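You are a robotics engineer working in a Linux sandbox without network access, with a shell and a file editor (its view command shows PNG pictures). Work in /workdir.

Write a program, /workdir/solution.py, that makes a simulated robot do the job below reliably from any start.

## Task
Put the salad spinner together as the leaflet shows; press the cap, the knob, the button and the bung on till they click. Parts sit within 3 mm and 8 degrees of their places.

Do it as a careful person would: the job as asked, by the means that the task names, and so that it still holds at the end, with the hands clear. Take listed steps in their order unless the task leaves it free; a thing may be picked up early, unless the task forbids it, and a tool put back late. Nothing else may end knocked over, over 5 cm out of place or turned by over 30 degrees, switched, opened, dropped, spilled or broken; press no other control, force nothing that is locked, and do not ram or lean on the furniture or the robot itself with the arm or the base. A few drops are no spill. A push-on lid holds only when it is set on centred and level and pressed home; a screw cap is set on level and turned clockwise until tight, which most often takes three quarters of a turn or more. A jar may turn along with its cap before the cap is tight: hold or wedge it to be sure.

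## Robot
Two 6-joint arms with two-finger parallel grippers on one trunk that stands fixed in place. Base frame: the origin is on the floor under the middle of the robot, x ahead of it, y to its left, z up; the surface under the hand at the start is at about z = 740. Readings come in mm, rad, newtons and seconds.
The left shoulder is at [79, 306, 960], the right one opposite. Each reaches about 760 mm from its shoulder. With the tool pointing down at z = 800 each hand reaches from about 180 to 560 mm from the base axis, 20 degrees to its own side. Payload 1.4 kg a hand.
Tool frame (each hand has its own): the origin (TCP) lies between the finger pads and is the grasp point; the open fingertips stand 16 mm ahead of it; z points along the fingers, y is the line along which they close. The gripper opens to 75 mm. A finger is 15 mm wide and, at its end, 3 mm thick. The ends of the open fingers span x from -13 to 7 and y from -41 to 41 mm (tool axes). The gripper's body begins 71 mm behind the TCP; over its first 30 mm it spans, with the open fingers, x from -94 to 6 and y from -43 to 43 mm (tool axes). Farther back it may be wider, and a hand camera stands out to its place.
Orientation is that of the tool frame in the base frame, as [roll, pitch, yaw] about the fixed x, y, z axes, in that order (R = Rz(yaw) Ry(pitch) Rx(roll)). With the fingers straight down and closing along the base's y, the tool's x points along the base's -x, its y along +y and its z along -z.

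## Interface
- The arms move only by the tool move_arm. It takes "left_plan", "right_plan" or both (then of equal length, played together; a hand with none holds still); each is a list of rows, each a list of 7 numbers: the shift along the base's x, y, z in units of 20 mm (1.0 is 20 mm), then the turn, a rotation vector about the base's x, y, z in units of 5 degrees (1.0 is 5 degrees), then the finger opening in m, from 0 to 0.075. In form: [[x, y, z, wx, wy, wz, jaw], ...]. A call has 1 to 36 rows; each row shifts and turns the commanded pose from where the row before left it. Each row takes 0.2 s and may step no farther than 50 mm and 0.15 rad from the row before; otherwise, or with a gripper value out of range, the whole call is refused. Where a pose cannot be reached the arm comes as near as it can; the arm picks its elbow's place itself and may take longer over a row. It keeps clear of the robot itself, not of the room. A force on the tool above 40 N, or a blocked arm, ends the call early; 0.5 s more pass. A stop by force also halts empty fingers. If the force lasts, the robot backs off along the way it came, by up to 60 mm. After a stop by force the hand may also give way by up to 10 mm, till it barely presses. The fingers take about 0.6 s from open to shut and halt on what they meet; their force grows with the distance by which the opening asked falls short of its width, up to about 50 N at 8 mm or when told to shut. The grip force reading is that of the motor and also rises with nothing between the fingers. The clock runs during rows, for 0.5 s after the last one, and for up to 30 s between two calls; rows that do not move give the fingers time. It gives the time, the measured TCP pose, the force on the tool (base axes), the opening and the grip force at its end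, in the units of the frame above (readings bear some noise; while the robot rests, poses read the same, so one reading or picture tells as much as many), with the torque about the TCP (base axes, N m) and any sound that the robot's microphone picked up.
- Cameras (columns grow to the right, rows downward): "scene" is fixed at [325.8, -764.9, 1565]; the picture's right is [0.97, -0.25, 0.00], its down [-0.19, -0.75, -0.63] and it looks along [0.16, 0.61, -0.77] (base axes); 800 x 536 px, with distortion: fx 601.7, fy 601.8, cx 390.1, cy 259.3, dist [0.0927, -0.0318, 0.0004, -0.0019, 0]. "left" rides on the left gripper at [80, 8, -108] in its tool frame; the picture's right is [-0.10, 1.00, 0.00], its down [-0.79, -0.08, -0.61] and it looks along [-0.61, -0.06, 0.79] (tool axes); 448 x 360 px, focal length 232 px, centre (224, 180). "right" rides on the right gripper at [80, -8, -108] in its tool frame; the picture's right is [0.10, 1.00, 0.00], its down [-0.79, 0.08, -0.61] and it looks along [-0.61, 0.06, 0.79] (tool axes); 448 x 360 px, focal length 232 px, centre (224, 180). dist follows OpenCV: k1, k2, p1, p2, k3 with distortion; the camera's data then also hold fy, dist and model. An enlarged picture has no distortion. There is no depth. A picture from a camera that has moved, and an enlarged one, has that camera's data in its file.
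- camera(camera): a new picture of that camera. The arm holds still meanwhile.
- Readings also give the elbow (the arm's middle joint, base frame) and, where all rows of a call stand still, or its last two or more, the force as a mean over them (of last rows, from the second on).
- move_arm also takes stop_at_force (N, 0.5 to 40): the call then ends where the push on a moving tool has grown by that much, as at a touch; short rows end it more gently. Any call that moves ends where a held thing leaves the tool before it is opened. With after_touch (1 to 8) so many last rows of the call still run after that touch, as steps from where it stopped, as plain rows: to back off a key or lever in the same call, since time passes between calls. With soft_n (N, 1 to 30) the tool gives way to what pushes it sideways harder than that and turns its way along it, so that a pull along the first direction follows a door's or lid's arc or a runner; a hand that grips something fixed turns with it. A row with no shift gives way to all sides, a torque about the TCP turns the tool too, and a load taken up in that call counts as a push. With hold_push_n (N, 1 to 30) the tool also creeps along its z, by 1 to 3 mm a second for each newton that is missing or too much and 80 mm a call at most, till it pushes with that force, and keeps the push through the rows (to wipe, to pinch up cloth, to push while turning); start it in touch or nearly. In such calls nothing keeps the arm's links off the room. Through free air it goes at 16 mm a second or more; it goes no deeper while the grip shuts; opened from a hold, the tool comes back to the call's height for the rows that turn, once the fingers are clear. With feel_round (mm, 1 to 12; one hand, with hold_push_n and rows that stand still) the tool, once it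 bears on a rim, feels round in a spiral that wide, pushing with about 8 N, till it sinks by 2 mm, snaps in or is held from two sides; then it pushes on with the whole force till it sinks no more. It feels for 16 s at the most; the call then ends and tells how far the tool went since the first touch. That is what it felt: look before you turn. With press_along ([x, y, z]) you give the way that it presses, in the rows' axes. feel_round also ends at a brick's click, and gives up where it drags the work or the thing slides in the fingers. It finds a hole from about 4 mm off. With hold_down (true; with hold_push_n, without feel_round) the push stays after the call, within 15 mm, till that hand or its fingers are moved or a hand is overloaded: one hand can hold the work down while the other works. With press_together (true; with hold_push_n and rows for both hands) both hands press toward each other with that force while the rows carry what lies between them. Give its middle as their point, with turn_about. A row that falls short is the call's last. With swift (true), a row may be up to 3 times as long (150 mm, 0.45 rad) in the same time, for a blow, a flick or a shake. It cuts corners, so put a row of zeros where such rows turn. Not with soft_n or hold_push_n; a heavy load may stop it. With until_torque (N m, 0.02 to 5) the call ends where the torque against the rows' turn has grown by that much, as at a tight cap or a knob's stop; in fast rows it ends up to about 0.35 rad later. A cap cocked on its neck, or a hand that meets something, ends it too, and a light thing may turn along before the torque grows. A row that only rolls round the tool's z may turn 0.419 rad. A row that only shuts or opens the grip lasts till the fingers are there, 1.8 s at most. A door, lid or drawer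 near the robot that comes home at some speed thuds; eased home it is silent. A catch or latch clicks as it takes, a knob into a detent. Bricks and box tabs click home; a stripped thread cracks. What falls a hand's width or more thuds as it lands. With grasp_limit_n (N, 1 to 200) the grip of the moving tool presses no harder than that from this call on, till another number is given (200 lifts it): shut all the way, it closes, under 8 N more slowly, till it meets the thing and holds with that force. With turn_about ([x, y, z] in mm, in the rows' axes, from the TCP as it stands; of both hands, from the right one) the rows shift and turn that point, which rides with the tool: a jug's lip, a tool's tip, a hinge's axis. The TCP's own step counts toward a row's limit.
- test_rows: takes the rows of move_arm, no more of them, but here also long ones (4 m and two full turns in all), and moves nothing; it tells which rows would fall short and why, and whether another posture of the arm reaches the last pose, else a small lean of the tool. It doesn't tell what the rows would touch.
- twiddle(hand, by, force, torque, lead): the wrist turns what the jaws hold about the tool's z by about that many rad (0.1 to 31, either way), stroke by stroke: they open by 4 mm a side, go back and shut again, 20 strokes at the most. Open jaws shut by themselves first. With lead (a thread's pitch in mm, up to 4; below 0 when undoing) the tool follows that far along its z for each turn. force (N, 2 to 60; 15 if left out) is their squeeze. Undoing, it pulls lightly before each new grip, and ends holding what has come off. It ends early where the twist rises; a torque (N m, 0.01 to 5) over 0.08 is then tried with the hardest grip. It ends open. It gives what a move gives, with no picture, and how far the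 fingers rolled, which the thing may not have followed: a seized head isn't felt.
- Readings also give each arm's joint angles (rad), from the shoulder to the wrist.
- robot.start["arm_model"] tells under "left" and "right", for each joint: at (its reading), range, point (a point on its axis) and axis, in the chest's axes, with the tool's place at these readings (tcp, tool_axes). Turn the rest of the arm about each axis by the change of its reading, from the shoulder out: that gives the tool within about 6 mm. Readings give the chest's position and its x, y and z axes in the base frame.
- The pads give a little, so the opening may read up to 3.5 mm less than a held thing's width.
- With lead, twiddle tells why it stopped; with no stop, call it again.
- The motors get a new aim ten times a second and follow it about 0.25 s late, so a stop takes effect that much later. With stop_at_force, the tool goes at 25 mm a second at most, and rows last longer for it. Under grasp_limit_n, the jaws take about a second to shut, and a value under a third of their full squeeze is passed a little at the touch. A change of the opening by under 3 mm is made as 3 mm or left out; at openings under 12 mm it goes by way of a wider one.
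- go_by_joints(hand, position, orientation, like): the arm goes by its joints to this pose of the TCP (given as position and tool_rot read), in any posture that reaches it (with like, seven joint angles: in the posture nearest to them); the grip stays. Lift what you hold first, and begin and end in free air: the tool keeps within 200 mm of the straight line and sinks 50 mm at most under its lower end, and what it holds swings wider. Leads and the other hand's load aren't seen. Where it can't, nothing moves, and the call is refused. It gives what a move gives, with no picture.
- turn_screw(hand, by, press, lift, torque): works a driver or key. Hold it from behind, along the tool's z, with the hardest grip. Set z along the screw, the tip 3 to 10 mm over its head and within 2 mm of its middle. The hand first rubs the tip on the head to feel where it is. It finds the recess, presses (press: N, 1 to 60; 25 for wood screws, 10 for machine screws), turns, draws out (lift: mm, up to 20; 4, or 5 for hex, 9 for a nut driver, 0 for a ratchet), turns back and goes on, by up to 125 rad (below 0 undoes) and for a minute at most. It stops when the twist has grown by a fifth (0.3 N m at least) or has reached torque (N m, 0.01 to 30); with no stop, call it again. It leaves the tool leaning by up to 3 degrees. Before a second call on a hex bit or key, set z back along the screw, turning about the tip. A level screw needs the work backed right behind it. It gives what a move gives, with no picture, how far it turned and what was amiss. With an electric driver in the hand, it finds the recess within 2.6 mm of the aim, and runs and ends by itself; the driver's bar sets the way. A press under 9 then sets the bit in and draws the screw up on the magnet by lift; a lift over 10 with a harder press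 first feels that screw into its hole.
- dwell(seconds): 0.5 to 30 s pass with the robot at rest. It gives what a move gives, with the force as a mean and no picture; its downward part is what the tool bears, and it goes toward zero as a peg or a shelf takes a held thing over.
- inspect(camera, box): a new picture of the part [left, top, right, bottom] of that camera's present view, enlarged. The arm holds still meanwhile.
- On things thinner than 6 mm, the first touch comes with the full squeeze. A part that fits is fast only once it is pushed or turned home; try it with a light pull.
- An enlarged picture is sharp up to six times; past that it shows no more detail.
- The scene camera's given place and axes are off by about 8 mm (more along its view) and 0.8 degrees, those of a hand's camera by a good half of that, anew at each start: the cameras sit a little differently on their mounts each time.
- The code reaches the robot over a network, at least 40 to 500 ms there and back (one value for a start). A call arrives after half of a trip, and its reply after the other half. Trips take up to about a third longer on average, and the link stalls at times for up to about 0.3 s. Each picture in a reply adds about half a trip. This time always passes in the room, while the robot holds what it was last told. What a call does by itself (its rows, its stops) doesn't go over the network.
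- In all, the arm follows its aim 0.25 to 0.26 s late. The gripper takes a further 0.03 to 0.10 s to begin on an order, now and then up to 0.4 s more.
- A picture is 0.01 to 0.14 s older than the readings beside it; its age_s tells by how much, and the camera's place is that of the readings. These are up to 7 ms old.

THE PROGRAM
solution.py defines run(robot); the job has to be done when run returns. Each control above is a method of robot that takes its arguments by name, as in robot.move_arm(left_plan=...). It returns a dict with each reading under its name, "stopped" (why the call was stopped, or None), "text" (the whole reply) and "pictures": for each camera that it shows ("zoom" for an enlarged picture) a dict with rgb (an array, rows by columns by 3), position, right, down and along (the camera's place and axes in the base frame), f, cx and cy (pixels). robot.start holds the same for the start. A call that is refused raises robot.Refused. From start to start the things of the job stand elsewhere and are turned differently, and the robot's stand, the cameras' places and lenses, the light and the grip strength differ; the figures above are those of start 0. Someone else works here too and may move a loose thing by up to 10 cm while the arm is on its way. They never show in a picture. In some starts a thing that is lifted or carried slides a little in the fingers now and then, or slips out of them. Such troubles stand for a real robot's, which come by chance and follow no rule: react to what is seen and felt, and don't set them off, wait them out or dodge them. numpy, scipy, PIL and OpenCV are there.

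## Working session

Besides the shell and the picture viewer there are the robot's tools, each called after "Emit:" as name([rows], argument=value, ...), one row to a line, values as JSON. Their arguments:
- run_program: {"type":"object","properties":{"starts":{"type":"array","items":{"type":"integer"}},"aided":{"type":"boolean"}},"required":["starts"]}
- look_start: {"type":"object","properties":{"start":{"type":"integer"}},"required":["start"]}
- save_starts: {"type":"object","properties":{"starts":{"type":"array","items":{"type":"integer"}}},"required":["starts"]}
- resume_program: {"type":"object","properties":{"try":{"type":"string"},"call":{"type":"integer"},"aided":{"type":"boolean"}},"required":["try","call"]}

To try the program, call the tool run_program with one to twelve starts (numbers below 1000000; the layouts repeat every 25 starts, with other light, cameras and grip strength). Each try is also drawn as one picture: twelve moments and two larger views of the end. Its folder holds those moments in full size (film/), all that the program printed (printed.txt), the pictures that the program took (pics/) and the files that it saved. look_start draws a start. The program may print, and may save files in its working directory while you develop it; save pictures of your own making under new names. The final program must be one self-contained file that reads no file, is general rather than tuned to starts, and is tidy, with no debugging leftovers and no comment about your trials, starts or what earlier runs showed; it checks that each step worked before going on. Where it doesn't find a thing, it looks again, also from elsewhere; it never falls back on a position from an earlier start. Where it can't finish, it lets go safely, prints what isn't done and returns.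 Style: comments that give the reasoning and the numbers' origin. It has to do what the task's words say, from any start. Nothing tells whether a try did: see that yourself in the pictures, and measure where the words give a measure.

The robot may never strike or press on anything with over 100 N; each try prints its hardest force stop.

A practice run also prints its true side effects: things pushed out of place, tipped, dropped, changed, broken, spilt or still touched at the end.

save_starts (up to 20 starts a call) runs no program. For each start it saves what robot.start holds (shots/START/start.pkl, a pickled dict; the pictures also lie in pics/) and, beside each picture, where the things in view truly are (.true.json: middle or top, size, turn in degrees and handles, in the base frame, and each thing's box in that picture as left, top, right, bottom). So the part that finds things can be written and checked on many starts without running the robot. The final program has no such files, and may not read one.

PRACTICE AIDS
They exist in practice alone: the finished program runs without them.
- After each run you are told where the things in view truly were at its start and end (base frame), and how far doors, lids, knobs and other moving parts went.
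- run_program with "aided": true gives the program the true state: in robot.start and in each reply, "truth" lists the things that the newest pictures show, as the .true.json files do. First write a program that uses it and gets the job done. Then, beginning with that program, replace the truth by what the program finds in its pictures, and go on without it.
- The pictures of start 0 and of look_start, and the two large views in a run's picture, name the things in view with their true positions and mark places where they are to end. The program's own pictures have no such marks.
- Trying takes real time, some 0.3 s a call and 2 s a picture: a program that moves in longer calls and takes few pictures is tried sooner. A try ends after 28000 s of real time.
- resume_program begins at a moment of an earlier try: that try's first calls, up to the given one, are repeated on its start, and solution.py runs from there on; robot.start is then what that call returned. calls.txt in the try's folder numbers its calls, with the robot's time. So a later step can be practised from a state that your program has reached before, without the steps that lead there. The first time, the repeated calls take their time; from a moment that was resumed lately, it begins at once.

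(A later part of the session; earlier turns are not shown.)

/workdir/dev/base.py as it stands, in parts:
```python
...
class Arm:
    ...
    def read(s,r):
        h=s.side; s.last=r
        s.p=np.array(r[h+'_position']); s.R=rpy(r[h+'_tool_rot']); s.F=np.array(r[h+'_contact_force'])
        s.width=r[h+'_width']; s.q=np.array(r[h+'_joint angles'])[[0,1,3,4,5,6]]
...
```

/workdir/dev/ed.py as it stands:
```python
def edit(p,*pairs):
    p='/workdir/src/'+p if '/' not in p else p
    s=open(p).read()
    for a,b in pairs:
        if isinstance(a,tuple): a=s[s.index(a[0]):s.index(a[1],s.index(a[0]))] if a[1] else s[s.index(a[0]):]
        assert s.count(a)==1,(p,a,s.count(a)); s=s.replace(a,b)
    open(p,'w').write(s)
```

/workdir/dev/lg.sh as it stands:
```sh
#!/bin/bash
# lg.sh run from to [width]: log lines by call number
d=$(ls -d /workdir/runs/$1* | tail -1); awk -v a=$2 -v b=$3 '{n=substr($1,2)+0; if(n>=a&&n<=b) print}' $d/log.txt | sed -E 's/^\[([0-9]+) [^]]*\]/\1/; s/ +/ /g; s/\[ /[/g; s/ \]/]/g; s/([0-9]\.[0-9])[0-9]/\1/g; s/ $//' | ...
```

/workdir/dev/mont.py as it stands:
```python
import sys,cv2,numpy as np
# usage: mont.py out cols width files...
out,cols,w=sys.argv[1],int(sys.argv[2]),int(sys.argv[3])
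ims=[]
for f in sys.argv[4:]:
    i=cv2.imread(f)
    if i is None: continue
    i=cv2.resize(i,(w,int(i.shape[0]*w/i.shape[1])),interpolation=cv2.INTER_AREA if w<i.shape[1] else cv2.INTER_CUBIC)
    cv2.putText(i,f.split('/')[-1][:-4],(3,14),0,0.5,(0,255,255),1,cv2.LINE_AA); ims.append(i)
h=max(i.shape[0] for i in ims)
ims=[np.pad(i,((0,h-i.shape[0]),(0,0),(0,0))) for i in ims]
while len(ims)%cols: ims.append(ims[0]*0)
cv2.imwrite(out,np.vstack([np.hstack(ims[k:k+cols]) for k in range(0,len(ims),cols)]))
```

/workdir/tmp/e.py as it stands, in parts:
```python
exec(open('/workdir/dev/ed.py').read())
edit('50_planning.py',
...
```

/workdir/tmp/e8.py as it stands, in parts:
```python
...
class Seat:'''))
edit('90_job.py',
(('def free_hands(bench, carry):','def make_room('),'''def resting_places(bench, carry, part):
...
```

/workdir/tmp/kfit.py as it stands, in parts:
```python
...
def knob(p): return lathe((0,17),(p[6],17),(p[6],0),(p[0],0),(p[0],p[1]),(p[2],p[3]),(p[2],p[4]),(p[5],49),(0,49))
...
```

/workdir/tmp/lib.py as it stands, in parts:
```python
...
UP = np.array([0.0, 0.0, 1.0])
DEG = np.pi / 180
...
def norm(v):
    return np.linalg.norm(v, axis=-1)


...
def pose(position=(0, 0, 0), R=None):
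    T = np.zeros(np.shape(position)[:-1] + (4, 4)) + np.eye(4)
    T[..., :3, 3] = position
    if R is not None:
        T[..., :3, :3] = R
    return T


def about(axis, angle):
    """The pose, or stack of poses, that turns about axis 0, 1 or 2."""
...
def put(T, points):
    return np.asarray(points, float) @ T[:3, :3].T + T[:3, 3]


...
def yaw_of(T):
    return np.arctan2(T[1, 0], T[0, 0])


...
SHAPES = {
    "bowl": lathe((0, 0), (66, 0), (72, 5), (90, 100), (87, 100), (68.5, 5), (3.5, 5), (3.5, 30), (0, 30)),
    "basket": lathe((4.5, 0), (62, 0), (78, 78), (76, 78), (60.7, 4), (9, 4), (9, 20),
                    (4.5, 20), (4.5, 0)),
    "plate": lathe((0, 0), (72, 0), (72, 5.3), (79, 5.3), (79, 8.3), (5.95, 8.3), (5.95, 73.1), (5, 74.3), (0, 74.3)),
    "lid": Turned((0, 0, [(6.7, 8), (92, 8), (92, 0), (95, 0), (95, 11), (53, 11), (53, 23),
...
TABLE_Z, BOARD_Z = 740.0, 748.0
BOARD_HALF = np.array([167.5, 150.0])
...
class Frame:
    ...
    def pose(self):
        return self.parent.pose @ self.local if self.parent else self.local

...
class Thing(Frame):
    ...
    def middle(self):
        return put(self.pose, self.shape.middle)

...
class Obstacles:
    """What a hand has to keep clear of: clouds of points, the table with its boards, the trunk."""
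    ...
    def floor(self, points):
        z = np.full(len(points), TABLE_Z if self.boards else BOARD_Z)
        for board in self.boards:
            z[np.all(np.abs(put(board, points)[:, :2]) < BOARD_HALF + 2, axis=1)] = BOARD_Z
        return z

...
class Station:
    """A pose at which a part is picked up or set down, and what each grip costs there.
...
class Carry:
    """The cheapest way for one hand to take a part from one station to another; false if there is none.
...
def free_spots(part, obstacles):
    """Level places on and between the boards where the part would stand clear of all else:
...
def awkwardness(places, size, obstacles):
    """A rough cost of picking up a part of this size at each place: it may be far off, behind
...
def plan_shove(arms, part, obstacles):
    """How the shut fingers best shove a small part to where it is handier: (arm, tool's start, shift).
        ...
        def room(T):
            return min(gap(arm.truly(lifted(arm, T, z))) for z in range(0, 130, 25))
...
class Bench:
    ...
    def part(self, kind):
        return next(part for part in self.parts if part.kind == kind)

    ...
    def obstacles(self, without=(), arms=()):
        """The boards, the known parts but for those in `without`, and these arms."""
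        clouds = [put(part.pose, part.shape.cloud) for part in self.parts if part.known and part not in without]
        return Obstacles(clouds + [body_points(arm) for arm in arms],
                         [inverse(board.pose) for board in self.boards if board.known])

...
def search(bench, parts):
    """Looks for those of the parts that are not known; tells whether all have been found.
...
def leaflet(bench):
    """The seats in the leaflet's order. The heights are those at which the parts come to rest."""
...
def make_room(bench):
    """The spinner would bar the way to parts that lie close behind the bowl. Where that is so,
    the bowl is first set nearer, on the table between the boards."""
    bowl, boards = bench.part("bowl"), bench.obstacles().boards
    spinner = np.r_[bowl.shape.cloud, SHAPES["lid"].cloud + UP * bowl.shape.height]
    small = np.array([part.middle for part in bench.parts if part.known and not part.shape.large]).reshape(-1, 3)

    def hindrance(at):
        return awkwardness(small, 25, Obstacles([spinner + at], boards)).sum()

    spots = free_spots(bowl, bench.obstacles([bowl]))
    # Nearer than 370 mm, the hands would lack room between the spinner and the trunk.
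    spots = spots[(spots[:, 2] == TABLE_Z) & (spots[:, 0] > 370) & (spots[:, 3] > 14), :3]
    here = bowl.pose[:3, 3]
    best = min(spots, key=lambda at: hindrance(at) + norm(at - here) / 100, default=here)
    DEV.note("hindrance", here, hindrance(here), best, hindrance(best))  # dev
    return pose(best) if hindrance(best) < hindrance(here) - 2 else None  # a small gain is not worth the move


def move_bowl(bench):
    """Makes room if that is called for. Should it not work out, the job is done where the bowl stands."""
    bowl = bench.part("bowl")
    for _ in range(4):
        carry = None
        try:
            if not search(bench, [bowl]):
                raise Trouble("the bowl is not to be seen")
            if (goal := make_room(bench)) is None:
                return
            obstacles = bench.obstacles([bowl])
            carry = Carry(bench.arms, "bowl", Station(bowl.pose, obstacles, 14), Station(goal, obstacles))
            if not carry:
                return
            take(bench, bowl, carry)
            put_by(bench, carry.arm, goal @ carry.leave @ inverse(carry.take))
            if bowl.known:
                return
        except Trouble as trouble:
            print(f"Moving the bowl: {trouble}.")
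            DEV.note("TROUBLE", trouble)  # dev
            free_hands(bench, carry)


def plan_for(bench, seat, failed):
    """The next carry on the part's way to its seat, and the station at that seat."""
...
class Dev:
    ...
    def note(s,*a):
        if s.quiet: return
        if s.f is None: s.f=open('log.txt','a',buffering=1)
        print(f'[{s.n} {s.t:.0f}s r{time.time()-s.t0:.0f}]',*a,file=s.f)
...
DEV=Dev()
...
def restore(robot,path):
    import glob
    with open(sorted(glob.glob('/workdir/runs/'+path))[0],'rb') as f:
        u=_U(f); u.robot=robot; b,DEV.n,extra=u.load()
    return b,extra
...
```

```bash
cd /workdir && sed -n '1,/^move=int/p' dev/plantest.py; ls shots | tr '\n' ' '; ls runs/043_start186/pics | tail -60 | tr '\n' ' '; tail -50 runs/043_start186/calls.txt | tr '\n' ';'
```

```text
"""plan from the checkpoints of earlier runs: python3 dev/plantest.py lib 'glob'"""
import sys,glob
exec(open(sys.argv[1]).read()); DEV.quiet=True
for d in sorted(glob.glob('/workdir/runs/'+sys.argv[2])):
    out=[]
    for f in sorted(glob.glob(d+'/ck/*.pkl')):
        if '_on_' in f or 'room' in f: continue
        b,i=restore(object(),f[len('/workdir/runs/'):]); seat=leaflet(b)[i-1]
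        if not seat.part.known: out.append(seat.part.kind[:4]+'?'); continue
        c,t=plan_for(b,seat,[])
        out.append(seat.part.kind[:4]+(f'{c.total:.1f}'+'R'*(c.target is not t) if c else ' NONE'))
    print(d[-12:],*out,flush=True)
0 1 10 11 12 13 14 15 16 17 18 19 2 20 21 22 23 24 25 26 27 28 29 3 30 31 32 33 34 35 36 37 38 39 4 5 6 7 8 9 790_zoom.json 790_zoom.png 792_zoom.json 792_zoom.png 795_right.json 795_right.png 796_zoom.json 796_zoom.png 799_right.json 799_right.png 800_zoom.json 800_zoom.png 801_zoom.json 801_zoom.png 802_zoom.json 802_zoom.png 803_zoom.json 803_zoom.png 806_right.json 806_right.png 807_zoom.json 807_zoom.png 810_right.json 810_right.png 811_zoom.json 811_zoom.png 812_zoom.json 812_zoom.png 813_zoom.json 813_zoom.png 814_zoom.json 814_zoom.png 817_right.json 817_right.png 818_zoom.json 818_zoom.png 821_right.json 821_right.png 822_zoom.json 822_zoom.png 823_zoom.json 823_zoom.png 824_zoom.json 824_zoom.png 825_zoom.json 825_zoom.png 829_right.json 829_right.png 830_zoom.json 830_zoom.png 833_right.json 833_right.png 834_zoom.json 834_zoom.png 835_zoom.json 835_zoom.png 836_zoom.json 836_zoom.png 837_zoom.json 837_zoom.png 734 1048.7 s inspect;735 1050.4 s inspect;736 1053.2 s inspect;737 1053.7 s inspect;738 1057.4 s test_rows;739 1060.2 s move_arm;740 1060.5 s camera;741 1060.9 s inspect;742 1062.6 s test_rows;743 1065.6 s move_arm;744 1065.9 s camera;745 1066.3 s inspect;746 1067.9 s inspect;747 1070.9 s inspect;748 1071.3 s inspect;749 1075.1 s test_rows;750 1077.9 s move_arm;751 1078.2 s camera;752 1078.6 s inspect;753 1080.2 s test_rows;754 1083.2 s move_arm;755 1083.5 s camera;756 1083.9 s inspect;757 1085.4 s inspect;758 1088.6 s inspect;759 1089.0 s inspect;760 1092.9 s test_rows;761 1095.9 s move_arm;762 1096.2 s camera;763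 1096.6 s inspect;764 1098.4 s test_rows;765 1101.2 s move_arm;766 1101.5 s camera;767 1101.9 s inspect;768 1103.4 s inspect;769 1106.1 s inspect;770 1106.5 s inspect;771 1109.7 s test_rows;772 1112.5 s move_arm;773 1112.8 s camera;774 1113.2 s inspect;775 1115.0 s test_rows;776 1117.8 s move_arm;777 1118.1 s camera;778 1118.5 s inspect;779 1120.1 s inspect;780 1123.2 s inspect;781 1123.6 s inspect;782 1127.5 s test_rows;783 1134.1 s move_arm;
```

```bash
cd /workdir && cat src/75_searching.py
```

```text
# ======================================================================================
# Looking round
# ======================================================================================


def survey(bench):
    """Finds the boards and the parts, and learns on the way how the arms differ from their readings."""
    large = [part for part in bench.parts if part.shape.large]
    for arm in bench.arms:
        bench.park(arm)
    view = bench.shoot(bench.scene)
    spot(bench, view, large)
    slopes = board_slopes(bench, view)
    for arm in bench.arms:
        base = ARM_BASE[arm.side]
        near = sorted((part.middle for part in large if part.known), key=lambda middle: norm(middle - base))
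        aim = np.mean(near[:2] or [(450, base[1] / 2, BOARD_Z)], axis=0)
        checks = 0
        # Four postures that between them turn every joint: (heading, lean, distance, opening).
        for heading, lean, far, opening in (0, 5, 340, 75), (45, 20, 300, 40), (-40, 10, 320, 75), (10, 42, 330, 55):
            T = leaning(bearing_of(arm.side, aim) + np.sign(base[1]) * heading * DEG, lean * DEG)
            eye = T @ arm.camera.local
            T[:3, 3] = aim - eye[:3, 3] - far * unit(eye[:3, :3] @ [0, -0.2, 1])  # just over the fingers
            T[2, 3] = max(T[2, 3], 910)  # 70 mm above the tallest part
            if np.isfinite(strain(arm, T)):
                with contextlib.suppress(Trouble):
                    bench.travel(arm, T, opening)
            if checks < 3:
                checks += bench.check_fingers(arm)
            view = bench.shoot(arm.camera)
            if bench.take_bearings(view):
                slopes += board_slopes(bench, view)
            spot(bench, view, large)
        bench.park(arm)
    if not search(bench, large):
        raise Trouble("not all of the large parts are to be seen")
    find_boards(bench, slopes)
    view = bench.shoot(bench.scene)
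    for thing in bench.boards + large:
        bench.measure(view, thing)
    for part in large:
        settle(bench, part)
    search(bench, bench.parts)  # what is not found now may show once the large parts are gone


def search(bench, parts):
    """Looks for those of the parts that are not known; tells whether all have been found.

    The cameras first look from where they are. Then a hand takes its camera to wherever the
    table has been seen least, beginning near where a lost part was last."""
    grid = MAP[::12, ::12].reshape(-1, 3)
    grid = grid[bench.in_area(grid)]
    grid[:, 2] = bench.ground(grid + 1000 * UP) + 8
    unseen = np.ones(len(grid))
    for part in parts:
        if not part.known and part.pose[2, 3]:
            unseen += 12 * np.exp(-0.5 * (norm(grid[:, :2] - part.middle[:2]) / 80) ** 2)
    neighbours = cdist(grid, grid) < 70

    def look(view, worth):
        spot(bench, view, parts)
        eye = view.camera.pose
        seen = view.shows(put(inverse(eye), grid), 12) & ~bench.cover(view.camera)(eye[:3, 3], grid)
        # Under half a pixel to the mm, a small part is easily missed.
        unseen[seen] *= 1 - worth * ramp(view.f / norm(grid[seen] - eye[:3, 3]), 0.25, 0.6)

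    for arm in bench.arms:
        if not all(part.known for part in parts) and bench.in_area(arm.pose[:3, 3]):
            look(bench.shoot(arm.camera), 0.6)
    for turn in range(12):
        if all(part.known for part in parts):
            return True
        if turn % 6 == 0:
            for arm in bench.arms:
                bench.park(arm)
            view = bench.shoot(bench.scene)
            bench.take_bearings(view)
            look(view, 0.8)
            continue
        patch = neighbours[np.argmax(neighbours @ unseen ** 2)]
        patch &= unseen > 0.5 * unseen[patch].max()
        for arm in bench.nearest_arms(grid[patch].mean(0)):
            bench.park(bench.other(arm))
            if view := bench.bring_camera(arm, grid[patch], 70 * DEG):
                look(view, 0.85)
                break
        unseen[patch] *= 0.5
    return all(part.known for part in parts)


def examine(bench, part):
    """Judges how a small part lies from three sides: from one, that is easily mistaken."""
    points, radius, sightings, cameras = put(part.pose, part.shape.cloud[::7]), part.shape.size + 25, [], [bench.scene]

    def sight(camera):
        part.known = False  # its own colour is to count as unexplained
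        sightings.append(Sighting(bench, bench.shoot(camera, part.middle, radius), part.kind, part.middle))
        part.known = True

    for arm in bench.nearest_arms(part.middle):
        bench.park(bench.other(arm))
        for dip in 45 * DEG, 60 * DEG:
            if bench.bring_camera(arm, points, dip, part, [unit(part.middle - seen.eye[:3, 3]) for seen in sightings]):
                sight(arm.camera)
        if sightings:
            cameras.insert(0, arm.camera)
            break
    sight(bench.scene)
    sightings = [seen for seen in sightings if seen.sure]
    readings = [part.pose] + [seen.pose for seen in sightings]
    readings += [T @ part.shape.flip for T in readings[1:] if part.kind not in REVERSIBLE]
    ranks = [sum(seen.judge(T)[0] for seen in sightings) for T in readings]
    DEV.note("EXAMINE", part.kind, *[f"t{tilt_of(T) / DEG:.0f}:{r:.1f}" for T, r in zip(readings, ranks)])  # dev
    if max(ranks) > ranks[0] + 0.15:
        part.reset(readings[np.argmax(ranks)], spread(6, 5))
    if not bench.look_at(cameras, [part], part.middle, radius):
        part.lose()
        raise Trouble(f"the {part.name} is not where it seemed to be")
    if not part.parent:
        settle(bench, part)


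def check_work(bench, cameras):
    """Makes sure of where the bowl is, with all that is on it: someone may have moved it.
    Tells whether it has been seen."""
    bowl = bench.part("bowl")
    work = [part for part in bench.landmarks() if part.rides_on(bowl)][::-1]
    views = []
    for camera in cameras:
        views.append(bench.shoot(camera))
        if sum(bench.measure(views[-1], part) for part in work):
            return True
    DEV.note("WORK MOVED?")  # dev
    for view in views:
        before = bench.belief.cov.copy()
        bowl.doubt(spread((40, 40, 0.2), (0.2, 0.2, 20)))  # it may have been moved by up to 100 mm
        fits = {part: bench.fit(view, part) for part in work}
        best = max(work, key=lambda part: fits[part].match * fits[part].good)
        if fits[best].good and fits[best].match > 0.6:
            bench.learn_from(fits[best], best)
            for part in work[::-1]:
                if part.kind in LEAFLET_YAW:
                    part.local = inverse(part.parent.pose) @ best_spins(view, part.shape, part.pose)[0]
                    part.doubt(spread(0, (0, 0, 5)))
                bench.measure(view, part)
            return True
        bench.belief.cov = before
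    return False


def follow_crank(bench, cameras):
    """The wheel spins at a touch; its pin, or the knob on that, shows how it stands."""
    wheel, knob = bench.part("wheel"), bench.part("knob")
    if not (wheel.known and wheel.rides_on(bench.part("bowl"))):
        return
    crank, shape = (knob, knob.shape) if knob.parent is wheel else (wheel, CRANK_PIN)
    views = [bench.shoot(camera, wheel.middle + 25 * UP, 65) for camera in cameras]
    hiders, cov = [bench.hider(camera, crank) for camera in cameras], np.diag(spread(2, 0.3) ** 2)

    def merit(spin):
        """The mm of edges that are found beyond the 60 % that the wheel's own may pass for."""
        T = wheel.pose @ spin @ pose((CRANK_X, 0, 25))
        fits = [Fit(view, shape, inverse(view.camera.pose) @ T, cov, hidden, starts=1)
                for view, hidden in zip(views, hiders)]
        return sum((fit.match - 0.6) * fit.length for fit in fits if fit.count >= 8)

    here = merit(SPINS[0])
    DEV.note("CRANK here", here)  # dev
    if here < 5:
        merits = [merit(spin) for spin in SPINS]
        DEV.note("CRANK best", np.argmax(merits) * 10, max(merits))  # dev
        if max(merits) > max(here + 10, 5):
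            wheel.local = wheel.local @ SPINS[np.argmax(merits)]
            wheel.doubt(spread(0, (0, 0, 7)))
            for view in views:
                bench.measure(view, crank)


def review(bench, parts=()):
    """Measures the lid and these parts on it afresh, from above and from low down; gives what was seen."""
    bowl, lid, cameras = bench.part("bowl"), bench.part("lid"), [bench.scene]
    for arm in bench.nearest_arms(lid.middle):
        bench.park(bench.other(arm))
        if bench.bring_camera(arm, put(lid.pose, lid.shape.cloud[::40]), 30 * DEG, lid):
            cameras.append(arm.camera)
            break
    check_work(bench, cameras)
    follow_crank(bench, cameras)
    lid.doubt(spread(2, (1.5, 1.5, 1)))
    seen = bench.look_at(cameras, [lid, bowl, *parts], lid.middle, 110)
    if not seen >= set(parts):  # the hand may be in the scene camera's way
        for arm in bench.arms:
            bench.park(arm)
        seen |= bench.look_at([bench.scene], [lid, bowl, *parts], lid.middle, 110)
    return seen
```

```bash
cd /workdir && grep -n "^def setup" -A28 dev/*.py | head -70; ls runs/042_start161/ck; sed -n '/^def restore/,/^def /p' dev/devtools.py; python3 - <<'EOF'
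import glob
fs=sorted(glob.glob('/workdir/runs/043_start186/pics/*.png'))
print([f.split('/')[-1] for f in fs if 735<int(f.split('/')[-1].split('_')[0])<790])
EOF
```

```text
0054_room.pkl
0078_basket.pkl
0114_on_basket.pkl
0120_plate.pkl
0151_on_plate.pkl
0158_lid.pkl
0213_on_lid.pkl
0220_sun.pkl
0262_on_sun.pkl
0274_planet.pkl
0308_on_planet.pkl
0315_planet.pkl
0352_on_planet.pkl
0358_planet.pkl
0416_on_planet.pkl
0423_wheel.pkl
0465_on_wheel.pkl
0496_collar.pkl
0540_on_collar.pkl
0547_cap.pkl
0590_on_cap.pkl
0617_knob.pkl
0700_on_knob.pkl
0733_plunger.pkl
0785_on_plunger.pkl
0791_button.pkl
0871_on_button.pkl
0895_bung.pkl
0964_on_bung.pkl
0970_end.pkl
def restore(robot,path):
    import glob
    with open(sorted(glob.glob('/workdir/runs/'+path))[0],'rb') as f:
        u=_U(f); u.robot=robot; b,DEV.n,extra=u.load()
    return b,extra
def truth_of(kind):
['738_right.png', '739_zoom.png', '740_zoom.png', '741_zoom.png', '742_zoom.png', '745_right.png', '746_zoom.png', '747_zoom.png', '757_right.png', '758_zoom.png', '761_right.png', '762_zoom.png', '765_right.png', '766_zoom.png', '767_zoom.png', '768_zoom.png', '769_zoom.png', '772_right.png', '773_zoom.png', '776_right.png', '777_zoom.png', '778_zoom.png', '779_zoom.png', '780_zoom.png', '783_right.png', '784_zoom.png', '787_right.png', '788_zoom.png', '789_zoom.png']
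```

```bash
cd /workdir && python3 dev/mont.py tmp/m.png 4 320 runs/043_start186/pics/{738_right,739_zoom,740_zoom,745_right,757_right,758_zoom,762_zoom,766_zoom}.png; cat > tmp/t186.py <<'EOF'
import sys,glob
exec(open('/workdir/tmp/lib.py').read()); DEV.quiet=True
notes=[]; DEV.note=lambda *a: notes.append(a)
b,i=restore(object(),'042_start161/ck/0054_room.pkl')
bowl=b.part('bowl'); print(bowl.pose[:3,3],b.part('knob').middle,b.part('plunger').middle)
g=make_room(b); print(notes[-1],None if g is None else g[:3,3])
bowl.local=pose((-49,33,0))@bowl.local
g=make_room(b); print(notes[-1],None if g is None else g[:3,3])
b,i=restore(object(),'042_start161/ck/0617_knob.pkl')
bowl=b.part('bowl'); knob=b.part('knob'); seat=leaflet(b)[i-1]
print(bowl.pose[:3,3],knob.middle,yaw_of(knob.pose)/DEG,knob.pose[:3,2])
bowl.local=pose((52,-15,0))@bowl.local
t0=time.time(); c,t=plan_for(b,seat,[]); print(bool(c),DEV.total,time.time()-t0)
try: print(plan_shove(b.arms,knob,b.obstacles([knob])),notes[-1])
except Trouble as e: print(e)
print(time.time()-t0)
EOF
OMP_NUM_THREADS=1 timeout 500 python3 tmp/t186.py
```

```text
[ 504.33 -112.42  740.07] [661.76 -58.01 750.93] [640.91 -83.31 751.7 ]
('hindrance', array([ 504.33, -112.42,  740.07]), np.float64(60.86172897051737), array([406.67, -61.62, 740.  ]), np.float64(50.40978684452905)) [406.67 -61.62 740.  ]
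('hindrance', array([455.33, -79.42, 740.07]), np.float64(51.8032803911474), array([406.67, -61.62, 740.  ]), np.float64(50.40978684452905)) None
[403.97 -65.25 741.42] [661.18 -57.62 750.87] 7.022662303780324 [0.99 0.12 0.11]
False 40.0 1.642082691192627
(<__main__.Arm object at 0x7f13a0baf950>, array([[ -0.04,  -0.9 ,   0.43, 666.55],
       [ -0.9 ,   0.22,   0.38, -87.81],
       [ -0.44,  -0.37,  -0.82, 759.81],
       [  0.  ,   0.  ,   0.  ,   1.  ]]), array([-14.39,  39.55,   0.  ])) ('SHOVE', 'knob', array([661.18, -57.62, 750.87]), 'right', array([-14.39,  39.55,   0.  ]), array([ 0.43,  0.38, -0.82]), array([-0.04, -0.9 , -0.44]), np.float64(-0.5352301605714862))
3.0408475399017334
```

View /workdir/tmp/m.png

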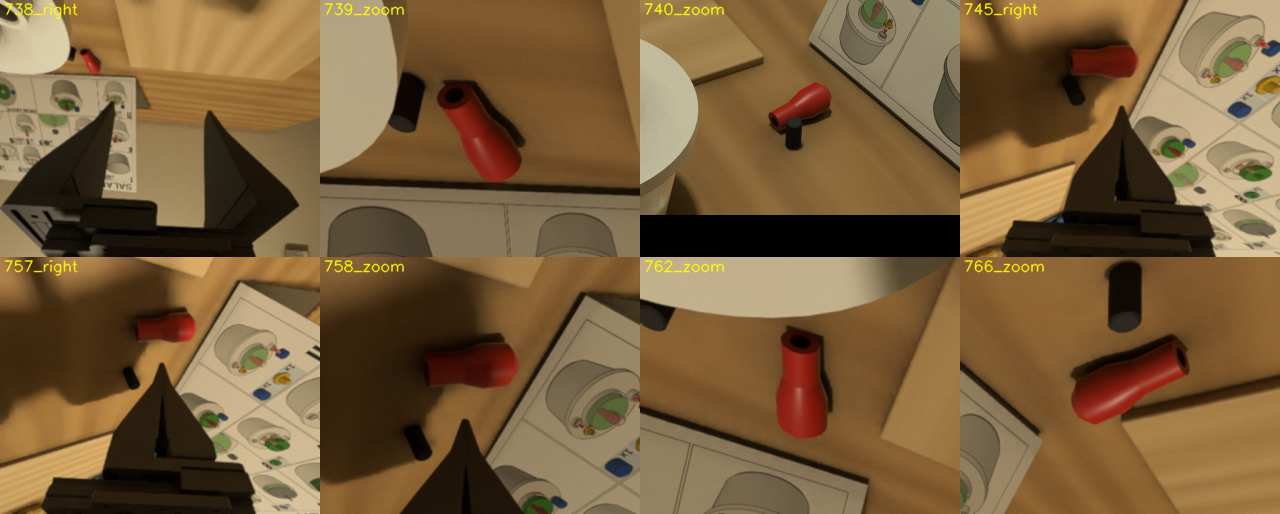

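```bash
cd /workdir && ls runs/*/ck/*room.pkl | wc -l; cat > tmp/t187.py <<'EOF'
import sys,glob
exec(open('/workdir/tmp/lib.py').read()); DEV.quiet=True
notes=[]; DEV.note=lambda *a: notes.append(a)
b,i=restore(object(),'042_start161/ck/0617_knob.pkl')
bowl=b.part('bowl'); knob=b.part('knob'); seat=leaflet(b)[i-1]
bowl.local=pose((52,-15,0))@bowl.local
T0=knob.pose.copy(); m0=knob.middle.copy()
ob=b.obstacles([knob,b.part('plunger')])
for turn in (0,):
  print('turn',turn)
  for x in (660,630,600):
    out=[]
    for y in range(-160,41,40):
        T=pose((x,y,m0[2]))@about(2,turn*DEG)@pose(-m0)@T0
        T[2,3]+=ob.floor(np.array([[x,y,0.]]))[0]-740
        st=Station(T,ob); c=Carry(b.arms,'knob',st,st)
        out.append(f'{c.cost:5.1f}{c.arm.side[0] if c else " "}/{awkwardness(np.array([[x,y,750.]]),knob.shape.size,ob)[0]:4.1f}')
    print(x,*out,flush=True)
print([ (bd.pose[:3,3].round(),round(yaw_of(bd.pose)/DEG)) for bd in b.boards],BOARD_HALF,[p.kind for p in b.parts])
EOF
OMP_NUM_THREADS=1 timeout 500 python3 tmp/t187.py
```

```text
50
turn 0
660   5.5r/13.5  40.0 /17.1  40.0 /18.8  40.0 /19.9  40.0 /17.3   6.6l/12.7
630   9.5r/10.4  40.0 /14.3  40.0 /16.0  40.0 /17.5  40.0 /15.6  40.0 /11.0
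600   3.9r/ 6.1   5.4r/ 9.3  40.0 /12.5  40.0 /14.9  40.0 /14.2  40.0 / 9.2
[(array([505., 166., 748.]), 0), (array([ 501., -390.,  748.]), 0)] [167.5 150. ] ['bowl', 'basket', 'plate', 'lid', 'sun', 'planet', 'planet', 'planet', 'wheel', 'collar', 'knob', 'cap', 'plunger', 'button', 'bung']
```

```bash
cd /workdir && grep -l "WORK MOVED" runs/0[234]*/log.txt | while read f; do echo $f $(grep -c "WORK MOVED" $f); done | head -30; grep -h -E "not where|not between|nowhere" runs/0[234]*/printed.txt | sort | uniq -c | sort -rn | head -30
python3 - <<'EOF'
import glob,re
# true bowl places over each logged run
for f in sorted(glob.glob('/workdir/runs/0[234]*/log.txt')):
    ps=[]
    for l in open(f,errors='ignore'):
        m=re.search(r'truth .*\] \[\(\[([^\]]*)\], \d+, \[740',l)
        if m:
            p=[float(x) for x in m.group(1).split(',')][:2]
            if not ps or abs(p[0]-ps[-1][0])+abs(p[1]-ps[-1][1])>8: ps.append(p)
    if len(ps)>1: print(f.split('/')[3],ps)
EOF
```

```text
runs/027_start94/log.txt 1
runs/028_start114/log.txt 1
runs/032_start132/log.txt 1
runs/034_start143/log.txt 1
runs/034_start146/log.txt 1
runs/034_start147/log.txt 1
runs/035_start162/log.txt 1
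runs/035_start164/log.txt 1
runs/036_start167/log.txt 1
runs/042_start182/log.txt 1
     12 Fitting the planet: the planet is not where it was.
      5 Fitting the bung: the bung is not where it was.
      3 Fitting the plate: the plate is not where it was.
      3 Fitting the planet: the planet is not where it seemed to be.
      2 Moving the bowl: the bowl is not where it was.
      2 Fitting the plunger: the plunger is nowhere to be seen.
      2 Fitting the lid: the lid is not where it was.
      2 Fitting the knob: the knob is not where it was.
      1 Fitting the sun: the sun is not where it was.
      1 Fitting the sun: the sun is not where it seemed to be.
      1 Fitting the plunger: the plunger is not where it was.
      1 Fitting the planet: the planet is not between the fingers.
      1 Fitting the knob: the knob is not where it seemed to be.
      1 Fitting the knob: the knob is not between the fingers.
      1 Fitting the collar: the collar is not where it was.
      1 Fitting the bung: the bung is not between the fingers.
036_start167 [[403.0, 162.0], [410.0, 165.0]]
```

```bash
cd /workdir && python3 - <<'EOF'
exec(open('/workdir/dev/ed.py').read())
edit('90_job.py',
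(("    spinner = np.r_[bowl.shape.cloud","def move_bowl"),'''    spinner = np.r_[bowl.shape.cloud, SHAPES["lid"].cloud + UP * bowl.shape.height]
    small, here = [part for part in bench.parts if part.known and not part.shape.large], bowl.pose[:3, 3]
    places = np.reshape([part.middle for part in small], (-1, 3))

    def hindrance(at):
        return awkwardness(places, 25, Obstacles([spinner + at], boards)).sum()

    def grip_costs(at):
        """That rough measure is checked by planning the grips, each among the parts that are fitted later."""
        for i in np.flatnonzero((places[:, 0] > here[0]) & (norm(places - here) < 280)):
            later = [put(part.pose, part.shape.cloud) for part in small[i + 1:]]
            station = Station(small[i].pose, Obstacles([spinner + at, *later], boards))
            yield Carry(bench.arms, small[i].kind, station, station).cost / 2

    spots = free_spots(bowl, bench.obstacles([bowl]))
    # Nearer than 370 mm, the hands would lack room between the spinner and the trunk.
    spots = spots[(spots[:, 2] == TABLE_Z) & (spots[:, 0] > 370) & (spots[:, 3] > 14), :3]
    best = min(spots, key=lambda at: hindrance(at) + norm(at - here) / 100, default=here)
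    DEV.note("hindrance", here, hindrance(here), best, hindrance(best), np.array(list(grip_costs(here))), np.array(list(grip_costs(best))))  # dev
    # A small gain is not worth the move.
    if norm(best - here) > 15 and (hindrance(here) - hindrance(best) > 2
                                   or sum(grip_costs(here)) - sum(grip_costs(best)) > 2):
        return pose(best)
    return None


'''))
EOF
sed -n '/^def make_room/,/^def plan_for/p' src/90_job.py | head -40; python3 dev/build.py --lib; cat > tmp/t188.py <<'EOF'
import sys,glob
exec(open('/workdir/tmp/lib.py').read()); DEV.quiet=True
notes=[]; DEV.note=lambda *a: notes.append(a)
fs={}
for f in sorted(glob.glob('/workdir/runs/*/ck/*room.pkl')):
    fs[int(f.split('start')[1].split('/')[0])%25]=f[len('/workdir/runs/'):]
for k in sorted(fs)[int(sys.argv[1])::2]:
    try: b,i=restore(object(),fs[k])
    except Exception as e: print(k,'ERR',e); continue
    t0=time.time(); g=make_room(b); n=notes[-1]
    print(k,n[1][:2].round(),n[3][:2].round(),f'{n[2]-n[4]:.1f}','MOVE' if g is not None else 'stay',n[5].round(),n[6].round(),f'{time.time()-t0:.0f}s',flush=True)
EOF
(OMP_NUM_THREADS=1 timeout 540 python3 tmp/t188.py 0 > tmp/a.txt 2>&1 &  OMP_NUM_THREADS=1 timeout 540 python3 tmp/t188.py 1 > tmp/b.txt 2>&1; wait); cat tmp/a.txt tmp/b.txt | sort -n
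```

```text
def make_room(bench):
    """The spinner would bar the way to parts that lie close behind the bowl. Where that is so,
    the bowl is first set nearer, on the table between the boards."""
    bowl, boards = bench.part("bowl"), bench.obstacles().boards
    spinner = np.r_[bowl.shape.cloud, SHAPES["lid"].cloud + UP * bowl.shape.height]
    small, here = [part for part in bench.parts if part.known and not part.shape.large], bowl.pose[:3, 3]
    places = np.reshape([part.middle for part in small], (-1, 3))

    def hindrance(at):
        return awkwardness(places, 25, Obstacles([spinner + at], boards)).sum()

    def grip_costs(at):
        """That rough measure is checked by planning the grips, each among the parts that are fitted later."""
        for i in np.flatnonzero((places[:, 0] > here[0]) & (norm(places - here) < 280)):
            later = [put(part.pose, part.shape.cloud) for part in small[i + 1:]]
            station = Station(small[i].pose, Obstacles([spinner + at, *later], boards))
            yield Carry(bench.arms, small[i].kind, station, station).cost / 2

    spots = free_spots(bowl, bench.obstacles([bowl]))
    # Nearer than 370 mm, the hands would lack room between the spinner and the trunk.
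    spots = spots[(spots[:, 2] == TABLE_Z) & (spots[:, 0] > 370) & (spots[:, 3] > 14), :3]
    best = min(spots, key=lambda at: hindrance(at) + norm(at - here) / 100, default=here)
    DEV.note("hindrance", here, hindrance(here), best, hindrance(best), np.array(list(grip_costs(here))), np.array(list(grip_costs(best))))  # dev
    # A small gain is not worth the move.
    if norm(best - here) > 15 and (hindrance(here) - hindrance(best) > 2
                                   or sum(grip_costs(here)) - sum(grip_costs(best)) > 2):
        return pose(best)
    return None


def move_bowl(bench):
    """Makes room if that is called for. Should it not work out, the job is done where the bowl stands."""
    bowl = bench.part("bowl")
    for _ in range(4):
        carry = None
        try:
            if not search(bench, [bowl]):
                raise Trouble("the bowl is not to be seen")
            if (goal := make_room(bench)) is None:
                return
/workdir/tmp/lib.py 2860 lines
0 [498. -60.] [399. -55.] 8.7 MOVE [ 0.  0. 20. 20.] [0. 0. 3. 0.] 4s
1 [506.  41.] [413.  62.] 10.5 MOVE [ 0.  0.  1. 20.] [0. 0. 1. 0.] 2s
2 [395. -10.] [372.  11.] 1.6 stay [0. 0. 2. 0.] [0. 0. 2. 0.] 8s
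3 [532.  29.] [417.  46.] 4.5 MOVE [0. 0. 1. 2.] [0. 0. 1. 0.] 3s
4 [484. -72.] [400. -54.] 14.6 MOVE [1. 0. 3.] [0. 0. 2.] 5s
5 [508.  41.] [413.  31.] 6.2 MOVE [ 0.  0. 20.] [ 0.  0. 20.] 5s
6 [453.  -4.] [463. -25.] 0.9 stay [0. 0. 1. 1.] [0. 0. 1. 0.] 9s
7 [511.  38.] [405.  46.] 14.4 MOVE [ 0.  0. 20.  1.] [0. 0. 2. 0.] 3s
8 [447. -12.] [375. -23.] 6.2 MOVE [0. 0. 2. 0.] [0. 0. 1. 0.] 2s
9 [517.  40.] [416.  57.] 3.6 MOVE [ 0.  0. 20.  0.] [0. 0. 2. 0.] 2s
10 [499. -61.] [395. -55.] 14.2 MOVE [3. 0. 1. 1.] [3. 0. 1. 0.] 3s
11 [ 504. -112.] [407. -62.] 10.5 MOVE [ 0.  0. 20. 20.] [0. 0. 3. 0.] 3s
12 [ 515. -115.] [ 470. -123.] 4.5 MOVE [0. 0. 1.] [0. 0. 1.] 3s
13 [496.  25.] [401.  21.] 8.5 MOVE [0. 0. 2. 2.] [0. 0. 2. 0.] 3s
14 [521.  47.] [383.  59.] 4.9 MOVE [0. 0. 1. 1.] [0. 0. 1. 0.] 2s
15 [505. 143.] [471. 120.] 1.0 stay [0. 0. 1. 1.] [0. 0. 1. 0.] 4s
16 [499.  39.] [401.  58.] 9.2 MOVE [0. 0. 1. 0.] [0. 0. 1. 0.] 2s
17 [509. 138.] [404. 160.] 11.8 MOVE [0. 3. 5. 1.] [0. 0. 1. 0.] 4s
18 [466. -57.] [371. -34.] 1.9 stay [0. 0. 2. 0.] [0. 0. 2. 0.] 7s
19 [462.  -8.] [371. -31.] 11.2 MOVE [0. 0. 0. 3. 3.] [0. 0. 0. 2. 0.] 6s
20 [503.  43.] [398.  30.] 16.1 MOVE [ 0.  0. 20.  6.] [0. 0. 4. 0.] 5s
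21 [505.  28.] [391.  42.] 11.8 MOVE [ 0.  0.  1. 20.] [0. 0. 1. 0.] 3s
22 [405. -14.] [396.  -9.] 1.0 stay [0. 2. 0.] [0. 2. 0.] 3s
23 [516. 235.] [467. 226.] 4.4 MOVE [20.  0.  1.  0.] [20.  0.  1.  0.] 8s
24 [498. -60.] [404. -99.] 11.0 MOVE [ 0. 20.  0.] [0. 1. 0.] 2s
```

```bash
cd /workdir && OMP_NUM_THREADS=1 timeout 200 python3 tmp/t186.py 2>&1 | head -3 | cut -c1-330; grep -l "lid has not come" runs/0[234]*/printed.txt | tr '\n' ' '; for f in $(grep -l "lid has not come" runs/0[234]*/log.txt); do echo "## $f"; n=$(grep -m1 "lid has not come" $f | sed -E 's/^\[([0-9]+).*/\1/'); d=$(dirname $f); dev/lg.sh $(basename $d) $((n-24)) $n 140 | grep -E "seen at|steer|truth|w [0-9]{2}" | tail -14; done | head -90
```

```text
[ 504.33 -112.42  740.07] [661.76 -58.01 750.93] [640.91 -83.31 751.7 ]
('hindrance', array([ 504.33, -112.42,  740.07]), np.float64(60.86172897051737), array([406.67, -61.62, 740.  ]), np.float64(50.40978684452905), array([ 0.2 ,  0.12, 20.  , 20.  ]), array([0.19, 0.12, 2.55, 0.28])) [406.67 -61.62 740.  ]
('hindrance', array([455.33, -79.42, 740.07]), np.float64(51.8032803911474), array([406.67, -61.62, 740.  ]), np.float64(50.40978684452905), array([ 0.12, 20.  ,  0.6 ]), array([0.12, 2.55, 0.28])) [406.67 -61.62 740.  ]
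runs/028_start124/printed.txt runs/041_start183/printed.txt runs/043_start186/printed.txt ## runs/028_start124/log.txt
252 steer 3.6 at [0.0 1.0 4.3] slant 0.3 doubt 0.5
253 steer 2.4 at [0.5 0.4 3.5] slant 0.2 doubt 0.6
254 steer 1.8 at [0.8 -0.1 3.4] slant 0.2 doubt 0.6
257 seen at [0.5 0.8 1.5] slant 1.7 doubt 0.6
261 seen at [-0.4 0.5 2.0] slant 1.1 doubt 0.7
262 steer 8.1 at [0.0 -0.4 7.4] slant 0.2 doubt 0.8
263 steer 7.5 at [0.2 -0.2 7.8] slant 0.2 doubt 0.8
264 steer 0.9 at [0.0 -0.4 1.1] slant 0.3 doubt 0.8
265 steer 0.3 at [0.1 -0.4 -1.0] slant 0.3 doubt 0.8
266 move r 2 [0. 0. 0.] -> [393.2 -136.3 869.3] F [-1.4 -1. -0.4] w 12.6 0.1
267 move r 10 [-5.3 -2.1 76.5] -> [390. -136.4 944.8] F [-0.5 0.5 -1.] w 12.6 0.1
270 seen at [0.2 0.0 -2.0] slant 0.6 doubt 0.3
273 seen at [0.3 0.0 -2.1] slant 0.6 doubt 0.3
276 seen at [0.4 0.0 -2.2] slant 0.7 doubt 0.3
```

```bash
cd /workdir && cat runs/040_start175/printed.txt runs/040_start180/printed.txt runs/041_start183/printed.txt; awk '$2>285 && $2<400' runs/043_start186/calls.txt | awk '{printf "%s:%s:%s ", $1,int($2),substr($4,1,1)}'; echo; ls runs/043_start186/pics/*.png | sed 's/.*\///' | awk -F_ '$1>195 && $1<300' | tr '\n' ' '
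```

```text
Fitting the plate: the plate is not where it was.
Fitting the lid: the lid or its place is not to be seen.
The salad spinner is put together.
Fitting the plate: the plate is not where it was.
Fitting the lid: the lid does not go down to its place.
The salad spinner is put together.
Fitting the lid: the lid has not come to rest in its place.
Fitting the collar: the collar has slid to the fingertips.
Fitting the collar: the collar slipped out of the fingers.
The salad spinner is put together.
197:285:m 198:286:m 199:288:m 200:289:m 201:290:m 202:293:m 203:293:c 204:294:i 205:294:i 206:295:c 207:296:i 208:296:i 209:297:c 210:297:i 211:298:i 212:303:t 213:309:m 214:309:t 215:312:m 216:312:c 217:313:c 218:313:i 219:315:m 220:316:c 221:318:m 222:319:m 223:320:m 224:323:m 225:324:c 226:325:t 227:326:m 228:326:c 229:327:c 230:327:c 231:329:m 232:329:c 233:330:i 234:333:m 235:333:c 236:334:i 237:336:t 238:342:m 239:342:t 240:342:c 241:343:c 242:343:i 243:344:i 244:346:m 245:347:c 246:347:i 247:347:i 248:350:m 249:351:m 250:352:m 251:354:m 252:355:m 253:358:m 254:360:m 255:361:c 256:361:i 257:361:i 258:363:m 259:364:c 260:364:i 261:365:i 262:367:m 263:368:m 264:369:m 265:370:m 266:371:m 267:373:m 268:375:m 269:376:c 270:376:i 271:376:i 272:379:t 273:385:m 274:386:t 275:390:m 276:390:c 277:391:i 278:391:i 279:393:m 280:393:i 281:395:m 282:396:m 283:398:m 284:399:m 
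196_zoom.png 201_left.png 202_right.png 203_zoom.png 204_zoom.png 206_right.png 207_zoom.png 208_zoom.png 216_right.png 217_zoom.png 218_zoom.png 219_right.png 220_zoom.png 221_zoom.png 223_right.png 224_zoom.png 225_zoom.png 234_right.png 235_zoom.png 236_zoom.png 237_right.png 238_zoom.png 239_zoom.png 240_right.png 241_zoom.png 242_zoom.png 248_right.png 249_right.png 250_zoom.png 252_right.png 257_right.png 261_right.png 262_scene.png 263_right.png 265_right.png 266_zoom.png 268_right.png 269_zoom.png 273_left.png 274_right.png 275_zoom.png 276_zoom.png 279_right.png 280_zoom.png 281_zoom.png 289_right.png 290_zoom.png 291_zoom.png 293_right.png 294_zoom.png 295_zoom.png 
```

```bash
cd /workdir && python3 dev/mont.py tmp/m.png 5 300 runs/043_start186/pics/{216_right,217_zoom,218_zoom,220_zoom,221_zoom,223_right,224_zoom,225_zoom,234_right,235_zoom,236_zoom,238_zoom,239_zoom,241_zoom,242_zoom}.png
```

```text
(no output)
```

View /workdir/tmp/m.png

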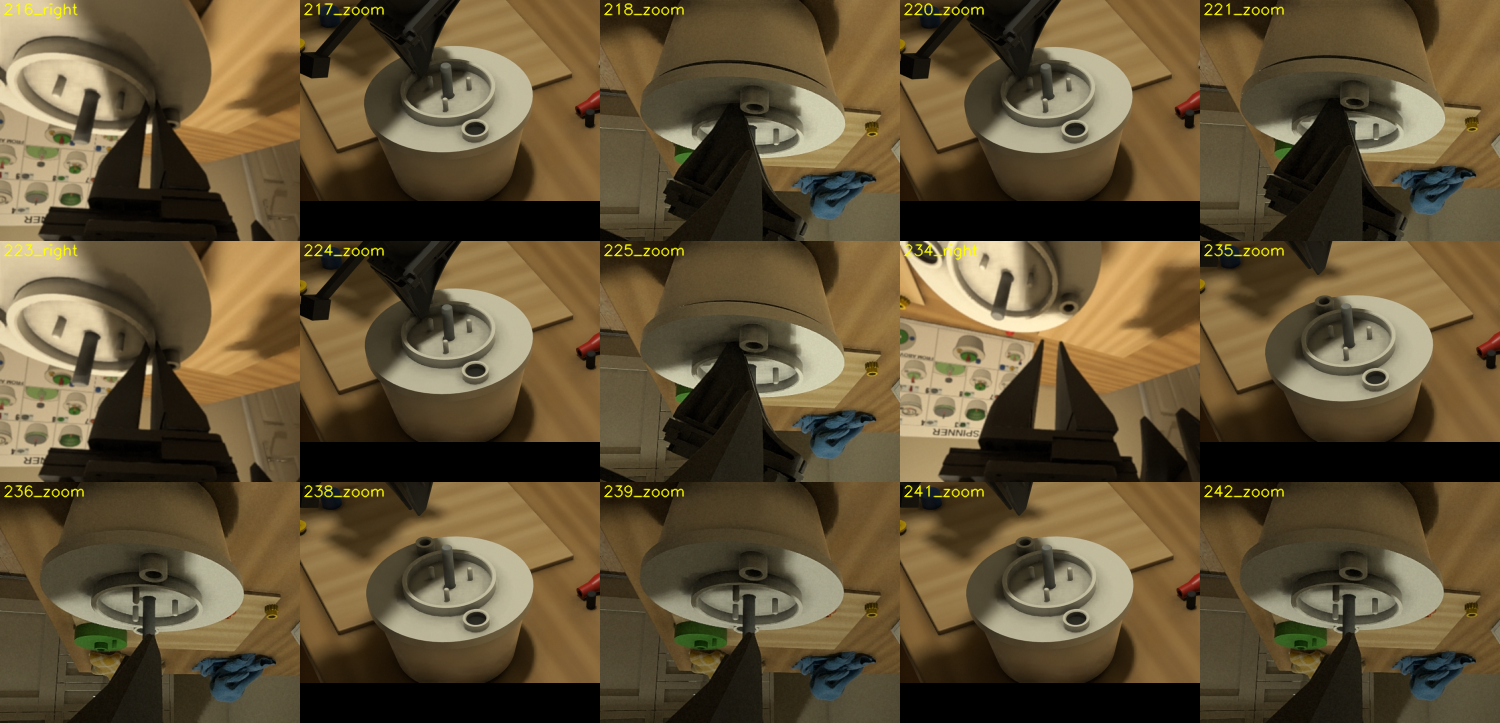

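```bash
cd /workdir && python3 - <<'EOF'
import glob,re,collections,numpy as np
out=collections.defaultdict(list)
for f in sorted(glob.glob('/workdir/runs/0[34]*/log.txt')+glob.glob('/workdir/runs/02[78]*/log.txt')):
    kind=None; h=None
    for l in open(f,errors='ignore'):
        m=re.search(r'===== (\w+)',l)
        if m: kind=m.group(1); h=None
        m=re.search(r'seen at \[([^\]]*)\] slant ([\d.]+)',l)
        if m: h=[float(x) for x in m.group(1).split()]+[float(m.group(2))]
        if re.search(r'\] truth \[',l) and h and kind: out[kind].append(h); h=None
for k,v in out.items():
    v=np.array(v); a=np.hypot(v[:,0],v[:,1])
    print(f'{k:8}',len(v),'aside p50/p90/max',np.percentile(a,[50,90,100]).round(1),'height min/p10/p50/p90/max',np.percentile(v[:,2],[0,10,50,90,100]).round(1),'slant',np.percentile(v[:,3],[50,100]).round(1))
EOF
grep -n "lid" src/20_shapes.py | head; sed -n '/"lid": /,/"sun"/p' src/20_shapes.py | head -30; grep -n '"bowl"' -A6 src/20_shapes.py | head -20; sed -n '/^def settle/,/^def /p' src/70_finding.py
```

```text
basket   42 aside p50/p90/max [0.4 0.6 0.8] height min/p10/p50/p90/max [-0.3  0.1  0.2  0.4  0.7] slant [0.1 0.4]
plate    42 aside p50/p90/max [0.3 0.6 0.9] height min/p10/p50/p90/max [-1.4 -0.7  0.3  0.7  1.2] slant [0.2 2.1]
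lid      42 aside p50/p90/max [0.2 0.6 0.7] height min/p10/p50/p90/max [-1.8 -1.   0.5  1.2  1.7] slant [0.2 0.9]
sun      42 aside p50/p90/max [0.3 0.6 0.7] height min/p10/p50/p90/max [-1.1 -0.6  0.8  0.9  1.1] slant [0.1 0.5]
planet   126 aside p50/p90/max [0.3 0.5 2.1] height min/p10/p50/p90/max [-1.2 -0.3 -0.1  0.2  0.5] slant [0.2 0.8]
wheel    42 aside p50/p90/max [0.4 0.6 0.8] height min/p10/p50/p90/max [0.3 0.5 0.7 0.9 0.9] slant [0.2 0.7]
collar   42 aside p50/p90/max [0.4 0.5 0.7] height min/p10/p50/p90/max [-0.   0.6  0.7  0.9  0.9] slant [0.1 0.4]
cap      42 aside p50/p90/max [0.1 0.3 0.4] height min/p10/p50/p90/max [-2.2 -0.8  0.2  0.9  1.5] slant [0.1 0.4]
knob     39 aside p50/p90/max [0.8 1.  1.3] height min/p10/p50/p90/max [-0.3  0.   0.2  1.2  2.7] slant [0.1 0.8]
plunger  39 aside p50/p90/max [0.3 0.5 0.5] height min/p10/p50/p90/max [-0.6 -0.5 -0.4 -0.4 -0.3] slant [0.2 0.3]
button   39 aside p50/p90/max [0.1 0.4 0.9] height min/p10/p50/p90/max [-0.5 -0.2 -0.1 -0.   0.2] slant [0.1 0.3]
bung     40 aside p50/p90/max [0.1 0.1 0.5] height min/p10/p50/p90/max [-0.2 -0.1  0.1  0.3  0.9] slant [0.2 0.9]
8:    """Solids of revolution about upright axes, each (x, y, profile).
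14:    def __init__(self, *solids, teeth=None):
16:        for x, y, profile in solids:
26:                    bend = np.pi / 2  # an open end meets another solid
145:    "lid": Turned((0, 0, [(6.7, 8), (92, 8), (92, 0), (95, 0), (95, 11), (53, 11), (53, 23),
    "lid": Turned((0, 0, [(6.7, 8), (92, 8), (92, 0), (95, 0), (95, 11), (53, 11), (53, 23),
                          (49, 23), (48, 22), (48, 11), (6.7, 11), (6.7, 8)]),
                  socket(BRAKE_X, 11, 6.4, 11, 25), socket(BUNG_X, 14.5, 10.8, 11, 19),
                  *[pin(x, y, 3, 11, 27) for x, y in PLANET_PINS]),
    "sun": lathe((6.5, 0), (11.8, 0), (11.8, 10), (9.4, 10), (9.4, 19), (6.5, 19), (6.5, 0), teeth=11.8),
141:    "bowl": lathe((0, 0), (66, 0), (72, 5), (90, 100), (87, 100), (68.5, 5), (3.5, 5), (3.5, 30), (0, 30)),
142-    "basket": lathe((4.5, 0), (62, 0), (78, 78), (76, 78), (60.7, 4), (9, 4), (9, 20),
143-                    (4.5, 20), (4.5, 0)),
144-    "plate": lathe((0, 0), (72, 0), (72, 5.3), (79, 5.3), (79, 8.3), (5.95, 8.3), (5.95, 73.1), (5, 74.3), (0, 74.3)),
145-    "lid": Turned((0, 0, [(6.7, 8), (92, 8), (92, 0), (95, 0), (95, 11), (53, 11), (53, 23),
146-                          (49, 23), (48, 22), (48, 11), (6.7, 11), (6.7, 8)]),
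147-                  socket(BRAKE_X, 11, 6.4, 11, 25), socket(BUNG_X, 14.5, 10.8, 11, 19),
def settle(bench, part):
    """Learns from the part's lying on something: how high it is, and at which tilt it rests."""
    T, J = part.frame()
    points, large = put(T, part.shape.cloud), part.shape.large
    foot = points[points[:, 2] < points[:, 2].min() + (4 if large else 9)]
    foot = (foot[::3, None] + (3 if large else 5) * SPINS[::9, :3, 0]).reshape(-1, 3)  # the edges' places are in doubt
    under = bench.obstacles(bench.parts).floor(foot) if large else bench.ground(foot + 7 * UP)
    under = np.array([TABLE_Z]) if part.kind == "bowl" else under
    flat = np.ptp(under) < 0.5
    # Across an edge a part may rest at any tilt; if it looks steady all the same, it is on the
    # upper or the lower side, whichever has most of its foot.
    rest, hinge = min(resting_tilts(part.kind), key=lambda tilt: abs(tilt - tilt_of(T))), unit(np.cross(UP, T[:3, 2]))
    info, turn = np.zeros((6, 6)), (rest - tilt_of(T)) * hinge
    if norm(turn) < (10 if flat else 3.5) * DEG:
        sure = flat or large and np.mean(under == under.max()) > 0.7
        level = np.sin(rest) < 0.1
        info[2, 2] = (3.5 if not sure else 0.3 if level else 0.7) ** -2
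        fixed = np.diag([1, 1, 0]) if level else np.outer(hinge, hinge)  # the turns that resting rules out
        info[3:, 3:] = fixed / (DEG * (0.15 if sure and level else 1.5)) ** 2
        ground = np.median(under)
    else:
        info[2, 2], ground, turn = (1.5 + np.ptp(under) / 2) ** -2, under.mean(), 0 * turn
        part.doubt(spread(1, 2 if large else 4))  # one view may mistake a tilt
    J = lever(part.middle - T[:3, 3]) @ J
    sink = part.middle[2] + ((points - part.middle) @ rotation(turn)[2]).min() - ground
    if sink < 5 + 3 * np.sqrt(J[2] @ bench.belief.cov @ J[2]):  # else it hangs on a pin, or lies on another part
        bench.belief.learn(J, info, info @ np.r_[0, 0, -sink, turn])


def spot(bench, view, parts):
```

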